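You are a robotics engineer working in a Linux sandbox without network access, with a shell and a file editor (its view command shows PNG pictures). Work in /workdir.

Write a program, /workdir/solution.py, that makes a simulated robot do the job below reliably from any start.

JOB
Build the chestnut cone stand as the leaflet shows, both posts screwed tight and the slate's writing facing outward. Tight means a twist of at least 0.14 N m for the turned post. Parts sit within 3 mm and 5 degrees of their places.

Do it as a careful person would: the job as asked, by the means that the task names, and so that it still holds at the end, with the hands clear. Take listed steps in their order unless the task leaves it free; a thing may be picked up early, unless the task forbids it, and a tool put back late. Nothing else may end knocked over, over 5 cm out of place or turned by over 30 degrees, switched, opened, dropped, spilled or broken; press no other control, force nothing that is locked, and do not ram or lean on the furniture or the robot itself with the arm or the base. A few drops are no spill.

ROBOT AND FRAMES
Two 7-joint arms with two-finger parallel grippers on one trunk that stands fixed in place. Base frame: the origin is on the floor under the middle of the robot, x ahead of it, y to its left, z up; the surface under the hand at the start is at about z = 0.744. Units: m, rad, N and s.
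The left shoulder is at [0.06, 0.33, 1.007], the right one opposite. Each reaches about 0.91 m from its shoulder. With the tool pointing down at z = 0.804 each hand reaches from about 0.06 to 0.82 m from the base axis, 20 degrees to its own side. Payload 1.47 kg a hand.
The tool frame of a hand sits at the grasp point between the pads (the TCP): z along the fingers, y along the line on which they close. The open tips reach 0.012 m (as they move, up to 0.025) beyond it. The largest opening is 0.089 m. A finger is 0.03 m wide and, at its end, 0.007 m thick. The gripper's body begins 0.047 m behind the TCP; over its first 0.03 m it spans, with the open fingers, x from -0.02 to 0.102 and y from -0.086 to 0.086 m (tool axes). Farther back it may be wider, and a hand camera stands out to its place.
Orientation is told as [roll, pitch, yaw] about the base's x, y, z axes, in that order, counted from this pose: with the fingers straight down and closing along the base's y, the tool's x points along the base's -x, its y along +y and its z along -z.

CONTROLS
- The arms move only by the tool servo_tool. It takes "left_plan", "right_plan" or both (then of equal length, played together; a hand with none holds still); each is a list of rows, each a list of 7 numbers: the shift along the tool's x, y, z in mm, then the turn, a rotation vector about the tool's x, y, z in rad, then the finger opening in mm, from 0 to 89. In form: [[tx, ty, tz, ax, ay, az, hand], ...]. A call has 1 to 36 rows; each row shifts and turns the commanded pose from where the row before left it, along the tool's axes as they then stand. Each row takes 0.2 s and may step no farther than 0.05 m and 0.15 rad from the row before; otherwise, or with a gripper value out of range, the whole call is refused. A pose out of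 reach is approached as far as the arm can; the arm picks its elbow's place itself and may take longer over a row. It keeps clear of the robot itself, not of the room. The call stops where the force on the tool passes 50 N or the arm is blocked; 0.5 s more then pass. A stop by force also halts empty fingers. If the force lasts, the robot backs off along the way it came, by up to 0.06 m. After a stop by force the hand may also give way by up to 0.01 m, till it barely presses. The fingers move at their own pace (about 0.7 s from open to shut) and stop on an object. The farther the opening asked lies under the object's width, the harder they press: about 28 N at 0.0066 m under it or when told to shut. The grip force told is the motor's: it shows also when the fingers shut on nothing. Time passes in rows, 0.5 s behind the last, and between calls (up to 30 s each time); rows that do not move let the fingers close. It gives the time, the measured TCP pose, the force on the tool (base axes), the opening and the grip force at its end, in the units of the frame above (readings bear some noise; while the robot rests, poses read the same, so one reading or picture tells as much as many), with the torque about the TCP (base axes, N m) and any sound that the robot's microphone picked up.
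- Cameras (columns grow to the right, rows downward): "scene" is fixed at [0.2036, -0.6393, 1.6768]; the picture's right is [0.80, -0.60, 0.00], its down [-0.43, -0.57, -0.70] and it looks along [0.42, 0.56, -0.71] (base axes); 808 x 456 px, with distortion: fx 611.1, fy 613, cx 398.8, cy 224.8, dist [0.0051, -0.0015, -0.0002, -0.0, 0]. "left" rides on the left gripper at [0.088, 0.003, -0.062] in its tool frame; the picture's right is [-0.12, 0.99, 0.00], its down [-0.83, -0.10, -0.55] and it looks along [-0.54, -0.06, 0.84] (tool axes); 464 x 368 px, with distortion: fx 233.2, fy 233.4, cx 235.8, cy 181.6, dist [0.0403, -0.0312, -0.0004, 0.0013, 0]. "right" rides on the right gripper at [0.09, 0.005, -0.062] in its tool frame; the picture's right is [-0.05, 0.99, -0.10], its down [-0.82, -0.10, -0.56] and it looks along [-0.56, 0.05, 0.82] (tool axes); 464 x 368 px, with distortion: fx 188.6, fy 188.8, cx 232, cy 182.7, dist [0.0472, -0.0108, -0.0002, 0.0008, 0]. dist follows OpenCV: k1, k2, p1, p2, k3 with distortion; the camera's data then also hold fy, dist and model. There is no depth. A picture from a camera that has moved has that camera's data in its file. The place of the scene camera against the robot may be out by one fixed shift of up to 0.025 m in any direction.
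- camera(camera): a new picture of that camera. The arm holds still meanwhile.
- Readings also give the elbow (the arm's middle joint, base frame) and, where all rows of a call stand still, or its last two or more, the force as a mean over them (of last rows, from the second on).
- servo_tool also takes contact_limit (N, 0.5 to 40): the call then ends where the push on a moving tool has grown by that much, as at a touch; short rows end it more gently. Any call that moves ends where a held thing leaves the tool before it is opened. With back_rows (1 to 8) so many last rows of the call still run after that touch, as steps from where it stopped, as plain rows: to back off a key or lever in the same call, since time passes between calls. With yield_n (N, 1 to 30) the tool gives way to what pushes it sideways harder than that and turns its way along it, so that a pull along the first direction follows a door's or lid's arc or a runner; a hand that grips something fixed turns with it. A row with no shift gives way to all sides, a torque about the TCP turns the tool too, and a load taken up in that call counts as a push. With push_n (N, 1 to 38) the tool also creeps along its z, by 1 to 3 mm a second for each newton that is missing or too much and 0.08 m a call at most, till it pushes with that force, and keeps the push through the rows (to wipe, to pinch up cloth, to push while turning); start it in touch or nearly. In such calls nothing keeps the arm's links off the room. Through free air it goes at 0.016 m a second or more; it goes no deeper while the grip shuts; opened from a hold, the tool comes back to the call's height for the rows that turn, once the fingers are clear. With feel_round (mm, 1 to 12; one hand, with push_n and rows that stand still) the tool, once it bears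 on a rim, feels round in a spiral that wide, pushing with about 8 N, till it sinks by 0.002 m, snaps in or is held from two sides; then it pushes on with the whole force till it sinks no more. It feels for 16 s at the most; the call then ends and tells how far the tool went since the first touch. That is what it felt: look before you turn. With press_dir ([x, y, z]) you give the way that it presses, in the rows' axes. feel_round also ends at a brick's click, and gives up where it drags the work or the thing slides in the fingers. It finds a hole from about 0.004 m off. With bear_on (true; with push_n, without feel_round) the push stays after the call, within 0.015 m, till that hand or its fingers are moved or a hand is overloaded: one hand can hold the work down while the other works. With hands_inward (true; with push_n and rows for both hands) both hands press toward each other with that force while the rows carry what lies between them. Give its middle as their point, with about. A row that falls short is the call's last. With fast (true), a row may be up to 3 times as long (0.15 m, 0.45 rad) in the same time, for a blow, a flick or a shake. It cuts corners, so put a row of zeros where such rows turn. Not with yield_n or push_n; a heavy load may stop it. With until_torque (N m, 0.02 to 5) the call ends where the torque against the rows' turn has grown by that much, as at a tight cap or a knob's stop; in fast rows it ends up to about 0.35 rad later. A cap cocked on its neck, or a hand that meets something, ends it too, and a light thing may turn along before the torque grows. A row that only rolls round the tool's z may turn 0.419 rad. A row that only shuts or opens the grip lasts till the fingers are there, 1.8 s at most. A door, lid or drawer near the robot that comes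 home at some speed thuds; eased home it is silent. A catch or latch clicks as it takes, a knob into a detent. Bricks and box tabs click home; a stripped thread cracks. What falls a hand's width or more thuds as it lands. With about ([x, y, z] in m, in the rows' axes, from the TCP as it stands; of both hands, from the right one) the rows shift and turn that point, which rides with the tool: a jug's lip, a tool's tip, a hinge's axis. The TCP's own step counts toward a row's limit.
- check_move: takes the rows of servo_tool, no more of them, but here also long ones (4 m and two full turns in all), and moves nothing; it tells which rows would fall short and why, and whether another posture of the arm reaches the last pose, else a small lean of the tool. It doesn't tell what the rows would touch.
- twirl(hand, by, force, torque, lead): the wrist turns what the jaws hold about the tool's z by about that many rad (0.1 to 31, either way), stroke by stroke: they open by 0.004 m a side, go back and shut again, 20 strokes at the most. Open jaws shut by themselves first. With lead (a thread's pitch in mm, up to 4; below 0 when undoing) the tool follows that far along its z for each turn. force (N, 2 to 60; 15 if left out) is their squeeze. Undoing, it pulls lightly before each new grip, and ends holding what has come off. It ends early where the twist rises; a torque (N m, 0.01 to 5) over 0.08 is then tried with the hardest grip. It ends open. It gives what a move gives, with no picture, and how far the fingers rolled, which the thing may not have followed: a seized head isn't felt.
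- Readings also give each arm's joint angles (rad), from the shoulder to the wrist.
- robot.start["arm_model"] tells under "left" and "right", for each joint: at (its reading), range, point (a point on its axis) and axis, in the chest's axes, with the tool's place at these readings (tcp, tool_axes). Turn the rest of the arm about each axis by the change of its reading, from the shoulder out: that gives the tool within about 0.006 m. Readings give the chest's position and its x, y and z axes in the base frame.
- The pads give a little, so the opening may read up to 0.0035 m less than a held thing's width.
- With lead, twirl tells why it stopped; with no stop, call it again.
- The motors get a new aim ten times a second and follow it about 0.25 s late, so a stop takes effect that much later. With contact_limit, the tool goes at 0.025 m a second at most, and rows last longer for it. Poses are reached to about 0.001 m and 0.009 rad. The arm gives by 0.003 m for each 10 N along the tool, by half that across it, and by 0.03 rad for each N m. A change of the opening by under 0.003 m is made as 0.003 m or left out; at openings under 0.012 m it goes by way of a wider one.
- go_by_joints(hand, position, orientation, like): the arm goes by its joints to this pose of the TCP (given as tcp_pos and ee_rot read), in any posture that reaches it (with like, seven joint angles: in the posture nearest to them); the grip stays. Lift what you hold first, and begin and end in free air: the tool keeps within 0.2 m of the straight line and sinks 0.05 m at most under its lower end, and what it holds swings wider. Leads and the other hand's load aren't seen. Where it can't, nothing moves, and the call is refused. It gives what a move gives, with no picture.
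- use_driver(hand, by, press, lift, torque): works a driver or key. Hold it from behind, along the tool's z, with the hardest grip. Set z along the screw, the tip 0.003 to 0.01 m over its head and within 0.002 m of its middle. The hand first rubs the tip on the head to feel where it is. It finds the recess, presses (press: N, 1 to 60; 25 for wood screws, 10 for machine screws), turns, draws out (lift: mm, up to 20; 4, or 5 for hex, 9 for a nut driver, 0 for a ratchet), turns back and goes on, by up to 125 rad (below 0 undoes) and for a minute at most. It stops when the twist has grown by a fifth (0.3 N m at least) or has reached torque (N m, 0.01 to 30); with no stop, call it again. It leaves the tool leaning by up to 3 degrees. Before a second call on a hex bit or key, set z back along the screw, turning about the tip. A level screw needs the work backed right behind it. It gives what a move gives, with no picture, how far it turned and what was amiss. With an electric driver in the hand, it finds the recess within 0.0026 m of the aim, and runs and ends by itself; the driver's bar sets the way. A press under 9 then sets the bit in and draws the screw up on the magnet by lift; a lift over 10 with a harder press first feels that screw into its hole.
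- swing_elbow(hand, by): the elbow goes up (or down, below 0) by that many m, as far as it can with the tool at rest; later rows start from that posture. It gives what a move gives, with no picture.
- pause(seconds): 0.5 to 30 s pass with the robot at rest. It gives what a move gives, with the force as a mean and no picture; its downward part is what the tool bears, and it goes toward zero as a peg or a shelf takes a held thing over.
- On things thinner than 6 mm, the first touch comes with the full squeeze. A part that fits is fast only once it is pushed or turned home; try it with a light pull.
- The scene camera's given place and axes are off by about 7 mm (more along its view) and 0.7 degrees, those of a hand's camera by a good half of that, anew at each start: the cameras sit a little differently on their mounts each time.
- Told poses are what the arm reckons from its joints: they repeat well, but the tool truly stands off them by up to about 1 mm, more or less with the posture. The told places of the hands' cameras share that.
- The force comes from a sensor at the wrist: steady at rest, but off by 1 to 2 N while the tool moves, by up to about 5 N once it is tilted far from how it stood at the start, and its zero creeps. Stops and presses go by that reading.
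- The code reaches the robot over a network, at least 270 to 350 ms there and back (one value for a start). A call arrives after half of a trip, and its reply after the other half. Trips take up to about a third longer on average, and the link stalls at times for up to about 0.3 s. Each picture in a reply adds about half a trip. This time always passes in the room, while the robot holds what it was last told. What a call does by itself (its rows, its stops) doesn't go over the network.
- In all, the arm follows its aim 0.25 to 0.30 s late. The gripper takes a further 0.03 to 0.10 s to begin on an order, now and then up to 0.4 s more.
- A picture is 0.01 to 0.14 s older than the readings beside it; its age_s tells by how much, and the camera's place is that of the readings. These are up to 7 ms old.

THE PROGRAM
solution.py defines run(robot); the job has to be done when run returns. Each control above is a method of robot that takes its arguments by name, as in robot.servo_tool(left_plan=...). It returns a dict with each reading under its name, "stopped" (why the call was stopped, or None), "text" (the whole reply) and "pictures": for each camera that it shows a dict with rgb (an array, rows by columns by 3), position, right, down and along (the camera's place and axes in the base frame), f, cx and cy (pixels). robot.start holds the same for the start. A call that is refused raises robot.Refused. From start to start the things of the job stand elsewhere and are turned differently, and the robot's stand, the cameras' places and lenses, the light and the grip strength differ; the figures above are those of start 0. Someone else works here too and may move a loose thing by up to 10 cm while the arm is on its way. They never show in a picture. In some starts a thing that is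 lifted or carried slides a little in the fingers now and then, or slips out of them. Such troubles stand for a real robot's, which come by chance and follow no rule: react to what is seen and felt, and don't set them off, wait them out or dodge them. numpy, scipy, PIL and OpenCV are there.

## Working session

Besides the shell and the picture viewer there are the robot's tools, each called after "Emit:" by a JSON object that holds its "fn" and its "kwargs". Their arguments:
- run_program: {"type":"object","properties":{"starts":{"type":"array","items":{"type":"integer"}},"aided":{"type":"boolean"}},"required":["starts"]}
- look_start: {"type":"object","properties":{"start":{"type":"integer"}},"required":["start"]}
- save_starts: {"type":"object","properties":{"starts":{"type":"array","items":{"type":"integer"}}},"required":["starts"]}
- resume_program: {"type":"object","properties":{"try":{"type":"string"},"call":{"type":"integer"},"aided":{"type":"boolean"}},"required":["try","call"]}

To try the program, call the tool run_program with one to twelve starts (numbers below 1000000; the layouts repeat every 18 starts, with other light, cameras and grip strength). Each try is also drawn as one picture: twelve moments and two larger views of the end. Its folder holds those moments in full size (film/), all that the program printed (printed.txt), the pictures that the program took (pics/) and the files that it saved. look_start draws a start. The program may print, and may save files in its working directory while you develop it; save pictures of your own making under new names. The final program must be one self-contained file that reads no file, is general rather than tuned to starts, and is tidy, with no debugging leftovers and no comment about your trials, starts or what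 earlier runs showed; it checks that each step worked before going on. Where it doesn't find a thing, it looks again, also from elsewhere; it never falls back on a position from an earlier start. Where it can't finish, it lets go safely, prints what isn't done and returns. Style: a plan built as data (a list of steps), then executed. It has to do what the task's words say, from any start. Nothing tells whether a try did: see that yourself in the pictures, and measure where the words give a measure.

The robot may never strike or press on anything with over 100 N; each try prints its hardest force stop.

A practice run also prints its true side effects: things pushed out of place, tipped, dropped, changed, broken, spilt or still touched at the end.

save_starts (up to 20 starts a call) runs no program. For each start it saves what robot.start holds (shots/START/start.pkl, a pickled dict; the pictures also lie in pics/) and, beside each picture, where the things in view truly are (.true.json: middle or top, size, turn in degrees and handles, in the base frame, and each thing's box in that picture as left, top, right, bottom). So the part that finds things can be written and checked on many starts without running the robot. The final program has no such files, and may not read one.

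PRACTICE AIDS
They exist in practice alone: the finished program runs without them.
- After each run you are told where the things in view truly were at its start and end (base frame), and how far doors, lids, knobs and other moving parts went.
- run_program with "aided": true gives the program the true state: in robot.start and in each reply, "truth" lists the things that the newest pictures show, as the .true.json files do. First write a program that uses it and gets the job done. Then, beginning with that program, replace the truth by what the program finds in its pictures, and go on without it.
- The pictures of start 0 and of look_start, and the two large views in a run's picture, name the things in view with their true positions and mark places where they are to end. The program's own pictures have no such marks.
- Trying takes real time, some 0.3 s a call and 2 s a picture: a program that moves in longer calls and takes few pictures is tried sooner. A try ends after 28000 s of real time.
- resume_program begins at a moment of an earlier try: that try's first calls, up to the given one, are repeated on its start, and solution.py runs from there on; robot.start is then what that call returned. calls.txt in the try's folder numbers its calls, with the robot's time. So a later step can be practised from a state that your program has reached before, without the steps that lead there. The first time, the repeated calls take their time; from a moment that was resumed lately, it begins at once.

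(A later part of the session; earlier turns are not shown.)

```bash
cd /workdir; cat src/d_arm.py
```

```text
# ---------------------------------------------------------------- moving an arm

BACK = shift(z=-55)  # from letting go back to where the fingers are clear
JOINT_WEIGHT = np.array([1.0, 1.0, 0.8, 0.8, 0.5, 0.5, 0.3])


def travel(a, b):
    return norm((a - b) * JOINT_WEIGHT, axis=-1)


def fill_in(way, step):
    """Postures along the straight pieces of a way, its start left out."""
    pieces = [np.linspace(a, b, int(travel(a, b) / step) + 2)[1:] for a, b in zip(way, way[1:])]
    return np.vstack(pieces)


def slowly(poses):
    """Short steps through these poses, the first left out."""
    return np.concatenate([line(a, b, 15, 0.06) for a, b in zip(poses, poses[1:])])


class Link:
    """The robot, with its newest readings."""

    def __init__(self, robot):
        self.robot, self.reading = robot, robot.start

    def call(self, control, **arguments):
        try:
            reply = getattr(self.robot, control)(**arguments)
        except self.robot.Refused as refusal:
            raise Setback(f'{control} was refused: {refusal}') from refusal
        self.reading = {**self.reading, **reply}
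        return reply


class Arm(Kinematics):
    """One arm: its readings, its ways round the obstacles, and what it holds."""

    def __init__(self, name, side, link, scene):
        super().__init__(side)
        self.name, self.link, self.scene = name, link, scene
        self.home = np.array([-0.75, -0.35, 0.0, 1.95, 0.0, 1.35, 0.0])
        self.camera = Camera(link.reading['pictures'][name], self.pose)
        self.opening = OPEN
        self.aim = self.pose  # the commanded pose, from which the servo's rows go on
        self.held = self.hold = None  # the thing in the fingers, and its pose in the tool frame
        self.source = None  # the target that would put that thing back
        self.claim = []  # postures that it is about to go through
        self.way_back = []  # postures by which it leaves, when it has come near the other hand to watch
        self.shunned = []  # postures that it could not get to

    def read(self, key):
        return np.array(self.link.reading[f'{self.name}_{key}'], float)

    @property
    def pose(self):
        return frame(Rotation.from_euler('xyz', self.read('ee_rot')).as_matrix(), 1000 * self.read('tcp_pos')) @ DOWN

    @property
    def joints(self):
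        return self.read('joint angles')

    @property
    def width(self):
        return 1000 * float(self.read('gripper_width'))

    @property
    def squeeze(self):
        return float(self.read('finger_force'))

    # -- planning

    def tool_balls(self, width=None, load=None):
        """The hand's balls, with those of a load (a thing and its pose in the tool frame)."""
        balls = hand_balls(self.width if width is None else width)
        thing, hold = load or (self.held, self.hold)
        return np.vstack([balls, np.c_[thing.balls_at(hold)]]) if thing else balls

    def body(self, joints, balls):
        centres, radii = self.link_balls(joints)
        return np.concatenate([centres, place(self.tool(joints), balls[:, :3])], -2), np.r_[radii, balls[:, 3]]

    def distance(self, points):
        balls = self.tool_balls() if len(self.claim) else hand_balls(self.width)
        centres, radii = self.body(np.array([self.joints, *self.claim]), balls)
        nearest = [(cdist(points.reshape(-1, 3), each) - radii).min(1) for each in centres]
        return np.min(nearest, 0).reshape(points.shape[:-1]) - 15

    @property
    def other(self):
        return next(arm for arm in self.scene.arms if arm is not self)

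    def obstacles(self, *besides):
        """The things to keep clear of. The other arm counts only with a load; without one it is parked first."""
        things = [thing for thing in self.scene.things if thing not in (self.held, *besides)]
        return things + [self.other] * bool(self.other.held)

    def clearance(self, joints, balls, obstacles):
        """How near the arm comes to the obstacles and, from its wrist on, to the room."""
        centres, radii = self.body(joints, balls)
        return np.minimum(gap(obstacles, centres, radii), gap([self.scene.room], centres[..., 5:, :], radii[5:]))

    def posture(self, pose, near):
        """The cost and the joint angles of an easy posture for a pose, not far from a given one."""
        joints = self.postures(pose)
        if not len(joints):
            return np.inf, None
        cost = awkwardness(joints) + 0.3 * travel(joints, near)
        cost += sum(4 * np.exp(-(travel(joints, bad) / 0.3) ** 2) for bad in self.shunned)
        return cost.min(), joints[cost.argmin()]

    def servo_path(self, joints, poses):
        """The postures along these poses, or None if the servo would come near a limit or fall short."""
        path = self.track(joints, poses)
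        low, high = np.minimum(JOINT_LOW, joints - 0.02), np.maximum(JOINT_HIGH, joints + 0.02)
        return path if path is not None and (path > low).all() and (path < high).all() else None

    def routes(self, start, goal, balls, obstacles, tries=120):
        """Yields lists of postures between which straight joint moves lead from start to goal in free air."""
        ends = self.clearance(np.array([start, goal]), balls, obstacles) - 2
        chance = np.random.default_rng(0)
        for attempt in range(tries):
            rise = (0.08 * attempt if attempt < 7 else chance.uniform(0.1, 0.6)) * np.array([0, -1, 0, 0, 0, 0.6, 0])
            spread = np.clip(0.01 * (attempt - 6), 0, 0.3)
            shares = [0.05, 0.95] if attempt < 7 else np.sort(chance.beta(0.5, 0.5, (2, 7)), 0)
            vias = [np.clip(start + share * (goal - start) + rise + chance.normal(0, spread, 7),
                            JOINT_LOW + 0.15, JOINT_HIGH - 0.15) for share in shares]
            way = [start, *vias, goal] if attempt else [start, goal]
            path = fill_in(way, 0.025)
            margin = np.minimum(ends[0] + 80 * travel(path, start), ends[1] + 80 * travel(path, goal))
            if all((self.clearance(path[part], balls, obstacles) > np.minimum(margin[part], 30)).all()
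                   for part in (slice(None, None, 5), slice(None))):
                yield way

    def poses_along(self, way):
        poses = [self.tool(way[0])]
        for pose in self.tool(fill_in(way, 0.05)):
            poses.extend(line(poses[-1], pose, 40.0, 0.13))
        return np.array(poses[1:])

    def carriage(self, start, goal, balls, obstacles, onward):
        """Poses by which the servo brings a load to a posture, and its postures along the onward poses; or None."""
        for way in islice(self.routes(start, goal, balls, obstacles, 60), 4):
            poses = self.poses_along(way)
            path = self.servo_path(start, np.concatenate([poses, onward]))
            if path is not None and gap(obstacles, *self.link_balls(path)).min() > 0:
                return poses, path[len(poses):]
        return None

    def skim(self, road):
        """The poses of a road, raised into one arch that just clears the obstacles."""
        balls, lifts, road = self.tool_balls(), np.arange(0, 260, 20), road.copy()
        centres = place(road, balls[:, :3]) + lifts[:, None, None, None] * UP
        room = gap(self.obstacles() + [self.scene.room], centres, balls[:, 3])
        heights = ndimage.maximum_filter1d(road[:, Z, 3] + lifts[(room >= np.minimum(room.max(0), 18)).argmax(0)], 3)
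        road[:, Z, 3] = np.minimum(np.maximum.accumulate(heights), np.maximum.accumulate(heights[::-1])[::-1])
        return road

    def low_road(self, poses, onward):
        """The same carry made straight across the table and no higher than need be, if the servo can do that."""
        shares, twist = np.linspace(0, 1, len(poses)), twist_of(inv(self.aim) @ poses[-1])
        direct = self.aim @ nudge(np.outer(shares, twist))
        other_way_round = turn(Z, -2 * pi * np.sign(self.aim[Z, :3] @ twist[3:]) * shares) @ direct
        for turning in (poses, direct, other_way_round):
            road = slowly([self.aim, *self.skim(frame(turning[:, :3, :3], direct[:, :3, 3])), poses[-1]])
            path = self.servo_path(self.joints, np.concatenate([road, self.tool(onward)]))
            if path is not None and gap(self.obstacles(), *self.link_balls(path)).min() > 0:
                return road, path[len(road):]
        return poses, onward

    # -- moving

    def command(self, control, **arguments):
        """Calls a control that moves the arm; tells why it stopped early, if it did."""
        stopped = self.link.call(control, **arguments)['stopped']
        if stopped or control != 'servo_tool':
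            self.aim = self.pose
        for _ in range(2):
            if self.held and self.held.soft and self.squeeze < 6:
                self.opening -= 3
                self.link.call('servo_tool', **self.rows(np.zeros((1, 6))))
        if self.held and (self.squeeze < 1.5 or self.width < 2):
            lost, self.held = self.held, None
            self.scene.forget(lost)
            raise Setback(f'the {lost.name} slipped out of the fingers')
        return stopped

    def rows(self, twists):
        return {f'{self.name}_plan': np.c_[twists, np.full(len(twists), self.opening)].tolist()}

    def follow(self, poses, **options):
        """Takes the tool through the poses, a row for each. The grip on a soft thing is checked more often."""
        count = 18 if self.held and self.held.soft else 36
        for first in range(0, len(poses), count):
            chunk = np.concatenate([self.aim[None], poses[first:first + count]])
            self.aim = chunk[-1]
            if stopped := self.command('servo_tool', **self.rows(twist_of(inv(chunk[:-1]) @ chunk[1:])), **options):
                return stopped
        return None

    def sweep(self, poses):
        """Takes the tool through poses in free air."""
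        stopped = self.follow(poses)
        if stopped or apart(self.pose, poses[-1])[0] > 6:
            self.aim = self.pose
            self.shunned.append(self.joints)
            raise Setback(f'the {self.name} hand did not get through: {stopped or "it fell short"}')

    def move(self, pose, step=20.0):
        self.sweep(line(self.aim, pose, step))

    def withdraw(self, step=10.0):
        """Draws the hand back along its fingers, as far as the arm reaches."""
        self.follow(line(self.aim, self.aim @ BACK, step))
        self.aim = self.pose

    def touch(self, pose, force=3.0, step=3.0):
        """A slow straight move that ends at a touch; tells whether it touched."""
        return bool(self.follow(line(self.aim, pose, step), contact_limit=force))

    def feel_in(self):
        """Feels round until the held thing sinks into its seat; if it does not, lifts it off again."""
        sank = 'sank' in (self.command('servo_tool', **self.rows(np.zeros((3, 6))), push_n=8.0, feel_round=6.0) or '')
        if not sank:
            self.follow(line(self.aim, self.aim @ shift(z=-14), 4))
            self.aim = self.pose
        return sank

    def grip(self, opening):
        before, self.opening = self.opening, float(np.clip(opening, 0, OPEN))
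        if self.opening != before:
            self.follow(self.aim[None])

    def way_to(self, goal):
        return next(self.routes(self.joints, goal, self.tool_balls(), self.obstacles() + [self.other]), None)

    def back_out(self):
        """Takes the hand farther back and up if it stands in a tight corner; tells whether it did."""
        balls, obstacles, ways = self.tool_balls(), self.obstacles() + [self.other], []
        now = self.clearance(self.joints, balls, obstacles)
        for back, up in product((0, 30, 60), (0, 60, 120)) if now < 60 else []:
            poses = line(self.aim, shift(z=up) @ self.aim @ shift(z=-back), 12)
            path = self.servo_path(self.joints, poses)
            if path is not None and (room := self.clearance(path, balls, obstacles)).min() > min(now - 1, 10):
                ways.append((room[-1] - now + up / 5, poses))
        gain, poses = max(ways, key=lambda way: way[0], default=(0, None))
        if gain > 10:
            self.sweep(poses)
        return gain > 10

    def go(self, goal):
        """Goes round the obstacles to a posture, with the hand empty."""
        self.scene.part_arms()
        if not (way := self.way_to(goal) or self.back_out() and self.way_to(goal)):
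            raise Setback(f'there is no free way for the {self.name} arm')
        self.claim = []
        try:
            for joints in fill_in(way, 1.2):
                self.way_back += [self.joints] * bool(self.other.held)
                self.go_straight(joints)
        except Setback:
            self.shunned.append(goal)
            raise

    def go_straight(self, joints):
        """A move by the joints or, where the robot refuses that, by the servo along the same way."""
        pose = self.tool(joints)
        orientation = Rotation.from_matrix((pose @ DOWN)[:3, :3]).as_euler('xyz')
        try:
            stopped = self.command('go_by_joints', hand=self.name, position=(pose[:3, 3] / 1000).tolist(),
                                   orientation=orientation.tolist(), like=joints.tolist())
        except Setback:
            return self.sweep(self.poses_along([self.joints, joints]))
        if stopped:
            raise Setback(f'the {self.name} arm was stopped: {stopped}')
        self.aim = pose

    @property
    def parked(self):
        return apart(self.pose, self.tool(self.home))[0] < 20

    def park(self):
        self.scene.part_arms()
        if self.held or self.parked:
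            return
        if not (self.other.held or self.other.parked or self.way_to(self.home)):
            with suppress(Setback):
                self.other.go(self.other.home)
        self.go(self.home)
        self.way_back = []

    def look(self):
        picture = self.link.call('camera', camera=self.name)['pictures'][self.name]
        bodies = [arm.body(arm.joints, hand_balls(arm.width)) for arm in self.scene.arms]
        return View(picture, self.camera, *map(np.concatenate, zip(*bodies)))
```

```bash
cd /workdir; cat src/e_scene.py src/b_things.py
```

```text
# ---------------------------------------------------------------- knowing where things are

class Scene:
    """The arms, the room and the things, and the ways to look at them."""

    def __init__(self, robot):
        link = Link(robot)
        self.arms = [Arm('left', 1, link, self), Arm('right', -1, link, self)]
        self.room, self.foot, self.things = Room(), Foot(1.0), []
        self.looked_over = False

    def all(self, kind):
        return [thing for thing in self.things if isinstance(thing, kind)]

    def besides(self, thing):
        return [other for other in self.things if other is not thing]

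    def forget(self, thing):
        """Strikes a part off the known things, together with what stands in it."""
        if thing is not self.foot:
            self.things = [other for other in self.things if thing not in (other, other.base)]

    def loose(self, kind):
        return [thing for thing in self.all(kind) if thing.base is not self.foot]

    def fitted(self, kind):
        return [thing for thing in self.all(kind) if thing.base is self.foot]

    def free_seats(self, kind):
        return [seat for seat in kind.seats if not any(thing.seat is seat for thing in self.fitted(kind))]

    def seat_pose(self, seat):
        return self.foot.pose @ self.foot.sized(seat)

    def part_arms(self):
        for arm in self.arms:
            while arm.way_back:
                arm.go_straight(arm.way_back.pop())

    def viewpoints(self, arm, target, distance, directions, rolls):
        """Postures that show the target from these directions (cost, azimuth, slant), the cheapest first."""
        found = []
        for (cost, azimuth, slant), roll in product(directions, rolls):
            eye = shift(*target) @ turn(Z, azimuth) @ turn(Y, slant) @ turn(Z, roll - azimuth) @ shift(z=distance)
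            effort, joints = arm.posture(eye @ DOWN @ inv(arm.camera.gaze), arm.joints)
            if joints is not None:
                found.append((cost + effort, joints))
        room = arm.clearance(np.reshape([joints for _, joints in found], (-1, 7)), hand_balls(OPEN), arm.obstacles())
        return sorted((option for option, free in zip(found, room) if free > 25), key=lambda option: option[0])

    def take_up(self, options):
        """Sends a hand to the first of the viewpoints (arm, posture) that it can get to; gives that arm or None."""
        for arm, joints in options:
            with suppress(Setback):
                arm.other.park()
                arm.go(joints)
                arm.grip(OPEN)
                return arm
        return None

    def face(self, thing, sides, slant, distance=230, lower=0):
        """Points a free hand's camera at a thing, from as near to one of the sides and the slant as it gets."""
        target = thing.centre - lower * UP
        wishes = unit(np.array(sides) * [1, 1, 0]) * np.sin(slant) + UP * np.cos(slant)
        angles = np.vstack([[0, 0], grid(circle(12), [0.3, 0.55, 0.8, 1.05])])
        rays = (spin(Z, angles[:, 0]) @ spin(Y, angles[:, 1]))[:, :, Z]
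        costs, options = 4 * cdist(rays, wishes).min(1), []
        for arm in (arm for arm in self.arms if not arm.held):
            sight = target + rays[:, None] * np.arange(70, distance, 20)[:, None]
            blocked = gap(arm.obstacles(thing, thing.base), sight, 0) < 0
            directions = np.c_[costs + 3 * blocked, angles][costs < 5]
            for extra in (0, 70):
                found = self.viewpoints(arm, target, distance + extra, directions, circle(8))
                options += [(cost + extra / 100, arm, joints) for cost, joints in found[:6:2]]
        return self.take_up(option[1:] for option in sorted(options, key=lambda option: option[0])[:4])

    def inspect(self, thing, side, slant):
        if not (arm := self.face(thing, [side], slant)):
            raise Setback(f'no hand can get a view of the {thing.name}')
        return arm.look()

    def survey(self, spots=((490, 280), (780, 280))):
        """Pictures of the whole table from above; each hand takes the spots on its own side."""
        views = []
        for arm, (x, y) in product(self.arms, spots):
            target = (x, np.copysign(y, arm.shoulder[Y]), self.room.table)
            options = self.viewpoints(arm, target, 410, [(0, 0, 0), (3, pi, 0.3)], [-pi / 2, pi / 2])
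            if self.take_up((arm, joints) for _, joints in options):
                views.append(arm.look())
        return views

    def tour(self, arm, target, count=5):
        """Pictures of a point from poses that differ as much as the arm's reach allows."""
        options = self.viewpoints(arm, target, 280, grid([0], circle(8), [0.35, 0.7]), circle(8))
        joints = np.reshape([option[1] for option in options], (-1, 7))
        joints = joints[arm.tool(joints)[:, Z, 3] > self.room.table + 125]
        poses, novelty, chosen = arm.tool(joints), np.full(len(joints), 9.0), []
        for _ in range(min(count, len(joints))):
            best = np.argmax(novelty - awkwardness(joints))
            distance, angle = apart(poses[best], poses)
            novelty = np.minimum(novelty, angle + distance / 300)
            chosen.append(joints[best])
        chosen.sort(key=lambda posture: posture[6])
        return [arm.look() for posture in chosen if self.take_up([(arm, posture)])]

    def find_foot(self, views):
        """Finds the foot, and from it the kit's scale, the table's height and the cameras' seats."""
        self.room.front, self.room.back = table_extent(views, self.room.table)
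        found = [(score, scale, pose) for scale in (0.94, 1.0, 1.06)
                 for score, pose in guesses(Foot(scale), np.eye(4), self.room.table, views, [], self.room.back)]
        for _, self.foot.scale, self.foot.pose in sorted(found, key=lambda guess: -guess[0]):
            if self.calibrate(views):
                return True
        return False

    def calibrate(self, views):
        calibrate(self.foot, views, self.things)
        if agreement(self.foot, views, self.things)[0] < 0.78:
            for arm in self.arms:
                arm.camera.correction = np.eye(4)
            return False
        self.room.table = self.foot.pose[Z, 3]
        self.room.front, self.room.back = table_extent(views, self.room.table)
        self.things = [self.foot]
        return True

    def is_borne(self, thing):
        """Whether a thing could stay as it lies: flat on the table, or else on or against another thing."""
        x, y, z = thing.centre
        if z < self.room.table or x < np.interp(y, TABLE_Y, self.room.front) - 30 or self.foot.distance(thing.centre) < 0:
            return False
        flat = any(np.allclose((shift(z=self.room.table) @ thing.sized(rest))[Z], thing.pose[Z]) for rest in thing.rests)
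        return flat or gap(self.things, *thing.balls_at(thing.pose)) < 6

    def sightings(self, thing, views):
        """Yields (merit, pose) for a thing: flat on the table, then flat on the foot, at a seat, or lying askew."""
        def merit(score, share):
            return score + share if share > 0.5 and self.is_borne(thing) else 0
        starts = [(0.8, self.seat_pose(seat)) for seat in self.free_seats(type(thing))]
        for level, rest in product((self.room.table, self.foot.centre[Z]), thing.rests):
            found = []
            for score, thing.pose in guesses(thing, rest, level, views, self.things, self.room.back):
                if score > 0.35:
                    starts.append((score - 0.12, thing.pose))
                    found.append((merit(score, fit(thing, views, self.things)[0]), thing.pose))
            yield from found
            if any(sighting[0] > SURE for sighting in found):
                return
        for score, thing.pose in starts if thing.seats else []:
            yield merit(score, fit(thing, views, self.things, (8, 8, 8, 0.15, 0.15, 0.1))[0]), thing.pose

    def spot(self, thing, views):
        """Gives a thing the likeliest of its sightings, and tells the merit of that."""
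        merit, thing.pose = max(self.sightings(thing, views), key=lambda found: found[0], default=(0, None))
        return merit

    def find(self, kind, views):
        """Looks for one more thing of this kind, in doubt also from close by; tells whether it is there."""
        thing = kind(self.foot.scale)
        merit = self.spot(thing, views)
        if 1 < merit < SURE:
            self.things.append(thing)
            close = [arm.look() for way in (1, -1) if (arm := self.face(thing, [(0, way, 0)], 0.4, 300))]
            self.forget(thing)
            merit = self.spot(thing, views + close)
        if merit > LIKELY:
            self.things.append(thing)
        return merit > LIKELY

    def find_missing(self, views):
        """Looks for whatever of the kit is not known; tells whether all of it is known now."""
        for kind, count in KIT.items():
            if kind is Slate and self.all(Holder) and not self.all(Slate):
                slate = Slate(self.foot.scale)
                slate.base, slate.seat = self.all(Holder)[0], Holder.groove
                if agreement(slate, views, self.things, 2.5)[0] > 0.35:
                    self.things.append(slate)
            while len(self.all(kind)) < count and self.find(kind, views):
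                pass
        return all(len(self.all(kind)) == count for kind, count in KIT.items())

    def learn(self):
        """Finds everything for the first time."""
        for arm in self.arms:
            arm.park()
        self.things = []
        views = self.survey()
        if not self.find_foot(views):
            views += self.survey(SECOND_LOOK)
            if not self.find_foot(views):
                raise Setback('the foot was not found')
        self.find_missing(views)
        close = [view for arm in self.arms[::-1] for view in self.tour(arm, self.foot.centre)]
        if not self.calibrate(views + close):
            self.things = []
            raise Setback('the pictures of the foot do not agree')
        self.complete(views)

    def complete(self, views):
        if not self.find_missing(views):
            self.find_missing(views + self.survey(SECOND_LOOK))

    def relearn(self):
        """Looks over the table again, and finds anew whatever is not where it was."""
        views = self.survey()
        if fit(self.foot, views, self.things)[0] < 0.6:
            self.foot.pose = guesses(self.foot, np.eye(4), self.room.table, views, [], self.room.back)[0][1]
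            fit(self.foot, views, self.things)
        for thing in self.things[1:]:
            share, count = agreement(thing, views, self.things, 2.5)
            if count > 20 and share < (0.3 if thing.base else 0.6):
                self.forget(thing)
        self.complete(views)

    def confirm(self, thing, views):
        """Refits a thing in close pictures, checks that its neighbours are in place, and tells how far it was off."""
        thing = thing.base or thing
        before = thing.pose
        share, count = fit(thing, views, self.things, spread=(3, 3, 0, 0, 0, 0.03))
        if count < 20 or share < 0.6:
            thing.pose = before
        if count >= 20 and share < (0.35 if thing is self.foot else 0.6):
            self.forget(thing)
            raise Setback(f'the {thing.name} is not where it was')
        for other in self.things[1:]:
            if not other.base and all(other is not arm.held for arm in self.arms):
                share, count = agreement(other, views, self.things, 5)
                if count > 35 and share < 0.3 and norm(other.centre - thing.centre) < 200:
                    raise Setback(f'the {other.name} is not where it was')
        distance, angle = apart(before, thing.pose)
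        return distance + 60 * angle

    def free_spots(self, radius, thing):
        """Places on the table that leave a thing so much room."""
        spots = grid(np.arange(460, 721, 20), np.arange(-500, 501, 20), [self.room.table])
        room = np.minimum.reduce([gap(self.besides(thing), spots[:, None], 0),
                                  spots[:, X] - 40 - np.interp(spots[:, Y], TABLE_Y, self.room.front),
                                  np.interp(spots[:, Y], TABLE_Y, self.room.back) - spots[:, X]])
        return spots[room > radius]


KIT = {Rail: 1, Holder: 1, Slate: 1, Cone: 3, Post: 2}  # besides the foot, in the order of looking for them
LIKELY, SURE = 1.3, 1.75  # merits of a sighting
SECOND_LOOK = ((480, 60), (720, 60), (600, 480))


# ---------------------------------------------------------------- shapes and outlines

WARM, DARK, STONE, YELLOW = range(4)  # tones: wood, paper or brass; slate or shadow; marble; brass


def box_distance(points, length, width, height):
    beyond = abs(points - [0, 0, height / 2]) - np.array([length, width, height]) / 2
    return norm(np.maximum(beyond, 0), axis=-1) + np.minimum(beyond.max(-1), 0)


def round_distance(points, low, high, low_radius, high_radius):
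    radius = np.interp(points[..., Z], [low, high], [low_radius, high_radius])
    side = np.hypot(points[..., X], points[..., Y]) - radius
    end = abs(points[..., Z] - (low + high) / 2) - (high - low) / 2
    return np.hypot(np.maximum(side, 0), np.maximum(end, 0)) + np.minimum(np.maximum(side, end), 0)


def edge(points, tangents, outward, tone, shown):
    """Outline rows: a point, the edge's direction, the way out of the thing, its tone, and whether it shows."""
    rows = np.zeros((len(points), 11))
    rows[:, :3], rows[:, 3:6], rows[:, 6:9], rows[:, 9], rows[:, 10] = points, tangents, outward, tone, shown
    return rows


def box_outline(eye, sizes, tone, origin=(0, 0, 0), top_face=False):
    """The silhouette of a box that stands on its origin, or else the rim of its top."""
    half, rows = np.array(sizes) / 2, []
    for along, a, b in product((X, Y, Z), (-1, 1), (-1, 1)):
        first, second = a * np.eye(3)[(along + 1) % 3], b * np.eye(3)[(along + 2) % 3]
        count = max(4, int(sizes[along] ** 0.55))
        points = origin + half * (UP + first + second + np.outer(np.linspace(-1, 1, count + 2)[1:-1], np.eye(3)[along]))
        shown = (first + second)[Z] > 0 if top_face else ((eye - points) @ first) * ((eye - points) @ second) < 0
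        rows.append(edge(points, np.eye(3)[along], first + second, tone, shown))
    return np.vstack(rows)


def ring_outline(centre, radius, count, side=1):
    """A level circle that is warm inside (side 1) or outside (side -1)."""
    out = spin(Z, circle(count))[:, :, X]
    return edge(centre + radius * out, np.cross(UP, out), side * out, WARM, True)


def round_outline(eye, low, high, low_radius, high_radius, count, ends=()):
    """The silhouette of a tapered rod, with that of its lower (-1) or upper (1) end."""
    slope, rows = (high_radius - low_radius) / (high - low), []
    height = np.linspace(low, high, count + 2)[1:-1]
    radius = low_radius + slope * (height - low)
    spread = np.arccos(np.clip((low_radius + slope * (eye[Z] - low)) / max(np.hypot(*eye[:2]), 1e-6), -1, 1))
    for side in (-1, 1):
        out = spin(Z, np.arctan2(eye[Y], eye[X]) + side * spread)[:, X]
        rows.append(edge(np.outer(radius, out) + np.outer(height, UP), UP + slope * out, out, WARM, 0 < spread < pi))
    for end in ends:
        ring = ring_outline(UP * high, high_radius, 28) if end > 0 else ring_outline(UP * low, low_radius, 28)
        sight, wall = eye - ring[:, :3], ring[:, 6:9] - slope * UP
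        ring[:, 10] = (sight * wall).sum(1) * sight[:, Z] * end < 0
        ring[:, 6:9] = wall + end * UP
        rows.append(ring)
    return np.vstack(rows)


# ---------------------------------------------------------------- the things on the table

CELL = 4.0
TABLE_X, TABLE_Y = np.arange(240, 1041, CELL), np.arange(-720, 721, CELL)  # where the parts are looked for


class Thing:
    """A thing with a pose. Its shape is given at nominal size; all parts of a kit share one scale."""
    tone = WARM
    soft = False
    press = 3.0  # N; the push at which it counts as touching down
    slant = radians(4.5)  # how far it may stand askew in its seat
    rests = [np.eye(4)]  # how it can lie on the table
    middle = np.zeros(3)
    seats = []  # where things of this kind belong, in the foot's frame
    play_in_hand = (1, 0.3, 1.5, 0.003, 0.006, 0.003)  # how far it may lie otherwise in the fingers than it was gripped

    def __init__(self, scale):
        self.scale = scale
        self.base, self.seat = None, np.eye(4)  # the thing that it is fitted to, if any, and its pose on that

    @property
    def pose(self):
        return self.base.pose @ self.sized(self.seat) if self.base else self.seat

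    @pose.setter
    def pose(self, pose):
        self.base, self.seat = None, pose

    def sized(self, pose):
        return frame(pose[:3, :3], pose[:3, 3] * self.scale)

    def point(self, x, y, z):
        return place(self.pose, [np.array([x, y, z]) * self.scale])[0]

    @property
    def centre(self):
        return self.point(*self.middle)

    def balls_at(self, pose):
        own = self.balls * self.scale
        return place(pose, own[:, :3]), own[:, 3]

    def distance(self, points):
        return self.scale * self.solid((points - self.pose[:3, 3]) @ (self.pose[:3, :3] / self.scale))

    def probes(self, rest):
        """Rows (x, y, z, tone, weight) that tell where the resting thing is (weight > 0) and is not."""
        level = place(rest, [self.middle])[0, Z]
        points = grid(np.arange(-180, 181, 4), np.arange(-60, 61, 4), [level])
        depth = self.solid(place(inv(rest), points))
        groups = [(points[depth < -2], 1), (points[(depth > 4) & (depth < 9)], -1)]
        picked = [(group[np.linspace(0, len(group) - 1, 47).astype(int)], sign) for group, sign in groups]
        return np.vstack([np.c_[group, np.tile([self.tone, sign / 47], (47, 1))] for group, sign in picked])


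class Foot(Thing):
    name = 'foot'
    tone = STONE
    middle = np.array([0, 0, 24.0])

    def solid(self, p):
        studs = round_distance(np.stack([abs(p[..., X]) - 145, p[..., Y] - 15, p[..., Z]], -1), 24, 32, 3, 3)
        return np.minimum(box_distance(p, 340, 115, 24), studs)

    def outline(self, eye):
        return np.vstack([box_outline(eye, (340, 115, 24), STONE, top_face=True)]
                         + [ring_outline([x, 15, 24], 11.5, 16) for x in (-80, 0, 80)])

    def probes(self, rest):
        return np.vstack([grid([-84, -76, -4, 4, 76, 84], [11, 19], [24], [WARM], [0.4 / 12]),
                          grid(range(-56, 57, 16), [-40], [24], [DARK], [0.1 / 8]),
                          grid(range(-150, 151, 50), [-48, -15, 46], [24], [STONE], [0.5 / 21]),
                          grid(range(-150, 151, 60), [-75, 75], [24], [STONE], [-0.4 / 12]),
                          grid([-192, 192], [-30, 30], [24], [STONE], [-0.1 / 4])])


class Post(Thing):
    """Its origin is at the brass end, and z leads to the peg."""
    name = 'post'
    middle = np.array([0, 0, 50.0])
    seats = [shift(x, 15, 24) for x in (-145, 145)]
    play_in_hand = (0.3, 0.2, 1.5, 0.002, 0.003, 0.002)
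    rests = [shift(-50, 0, 12.8) @ turn(Y, radians(90.6)), np.eye(4)]
    balls = np.vstack([grid([0], [0], range(10, 80, 13), [14]), [0, 0, 97, 7]])

    def solid(self, p):
        return np.minimum(round_distance(p, 0, 85, 12.5, 12), round_distance(p, 80, 103, 5, 5))

    def outline(self, eye):
        rows = [round_outline(eye, 0, 12, 12.9, 12.9, 3, [-1]), round_outline(eye, 27, 42, 11, 11.7, 3),
                round_outline(eye, 42, 83.6, 11.7, 11.6, 10, [1]), round_outline(eye, 91, 101, 5.2, 4.6, 3)]
        peg_stands_out = np.hypot(*eye[:2]) > 1.1 * abs(eye[Z] - 95)
        return np.vstack(rows if peg_stands_out else rows[:-1])

    def probes(self, rest):
        ends = place(rest, grid([0], [-4, 4], [4, 8, 83, 95]))
        ends[:, Z] = ends[:, Z].mean()
        return np.vstack([super().probes(rest), np.c_[ends, [YELLOW] * 8, [0.15, 0.15, -0.15, -0.15] * 2]])


class Rail(Thing):
    name = 'rail'
    press = 10.0
    middle = np.array([0, 0, 6.0])
    seats = [shift(0, 15, 109)]
    play_in_hand = (1.5, 0.7, 2, 0.01, 0.02, 0.005)
    balls = grid(np.linspace(-158, 158, 15), [-22, 22], [6], [9])

    def solid(self, p):
        hole = np.hypot(p[..., X] - 80 * np.clip(np.round(p[..., X] / 80), -1, 1), p[..., Y])
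        return np.maximum(box_distance(p, 330, 58, 12), 22.7 - hole)

    def outline(self, eye):
        rows = [box_outline(eye, (330, 58, 12), WARM)]
        for x, face in product((-80, 0, 80), (-1, 1)):
            ring = ring_outline([x, 0, 6 + 6 * face], 22.7, 16, -1)
            sight = eye - ring[:, :3]
            through = ring[:, :3] - sight * (12 * face / sight[:, [Z]])
            ring[:, 10] = np.hypot(through[:, X] - x, through[:, Y]) < 22.7
            rows.append(ring)
        return np.vstack(rows)


class Cone(Thing):
    """Its origin is at the tip, and z leads to the mouth."""
    name = 'cone'
    soft = True
    middle = np.array([0, 0, 100.0])
    seats = [shift(x, 15, 17) for x in (-80, 0, 80)]
    rests = [shift(-100, 0, 1.5) @ turn(Y, radians(80.2))]
    balls = np.array([[0, 0, z, 3 + 0.18 * z] for z in (2, 12, 25, 42, 62, 85, 112, 140, 150)])

    @staticmethod
    def radius(height):
        return np.interp(height, [0, 160], [2, 30])

    def solid(self, p):
        return round_distance(p, 0, 160, 2, 30)

    def outline(self, eye):
        return round_outline(eye, 0, 160, 2.4, 29.7, 24, [1])


class Slate(Thing):
    """Its origin is in the middle of its lower edge; once it is read, the writing is on the side of -y."""
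    name = 'slate'
    tone = DARK
    slant = radians(2.3)
    middle = np.array([0, 0, 30.0])
    seats = [shift(0, -40, 15)]
    rests = [shift(0, 30, 3.5) @ turn(X, pi / 2), np.eye(4)]
    balls = grid(np.linspace(-60, 60, 7), [0], [5, 30, 55], [8])

    def solid(self, p):
        return box_distance(p, 130, 7, 60)

    def outline(self, eye):
        return box_outline(eye, (130, 7, 60), DARK)

    def probes(self, rest):
        rows = np.vstack([grid(range(-56, 57, 16), [0], [8, 52], [DARK], [1 / 16]),
                          grid([-75, 75], [0], [8, 52], [DARK], [-0.6 / 4]),
                          grid(range(-48, 49, 32), [0], [-10, 70], [DARK], [-0.4 / 8])])
        return np.c_[place(rest, rows[:, :3]).round(1), rows[:, 3:]]


class Holder(Thing):
    name = 'slate holder'
    middle = np.array([0, 0, 8.0])
    groove = shift(z=6)
    balls = grid([-67, 0, 67], [-17, 17], [8], [8])

    def solid(self, p):
        return box_distance(p, 150, 50, 16)

    def outline(self, eye):
        return box_outline(eye, (150, 50, 16), WARM)

    def probes(self, rest):
        """The holder is looked for with the slate in it."""
        return np.vstack([super().probes(rest), grid(range(-54, 55, 12), [0], [40], [DARK], [0.06])])


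class Room:
    """What the arms keep off besides the parts: the table, whatever stands behind them, the robot's trunk."""

    def __init__(self):
        self.table = 744.0
        self.front = np.full(len(TABLE_Y), TABLE_X[0])  # for each y, from where to where the table top was seen
        self.back = np.full(len(TABLE_Y), 820.0)

    def distance(self, points):
        x, y, height = points[..., X], points[..., Y], points[..., Z] - self.table
        behind = np.maximum(np.interp(y, TABLE_Y, self.back) + 0.25 * height - x, height - 300)
        trunk = np.maximum(np.hypot(x - 60, abs(y) - 330) - 120, height - 450)
        return np.minimum.reduce([height + 4, behind, trunk, np.hypot(x + 40, y) - 100])


def gap(obstacles, centres, radii):
    """The least distance from each set of balls to the obstacles."""
    far = np.full(centres.shape[:-2], 1e3)
    return np.min([far] + [(obstacle.distance(centres) - radii).min(-1) for obstacle in obstacles], 0)
```

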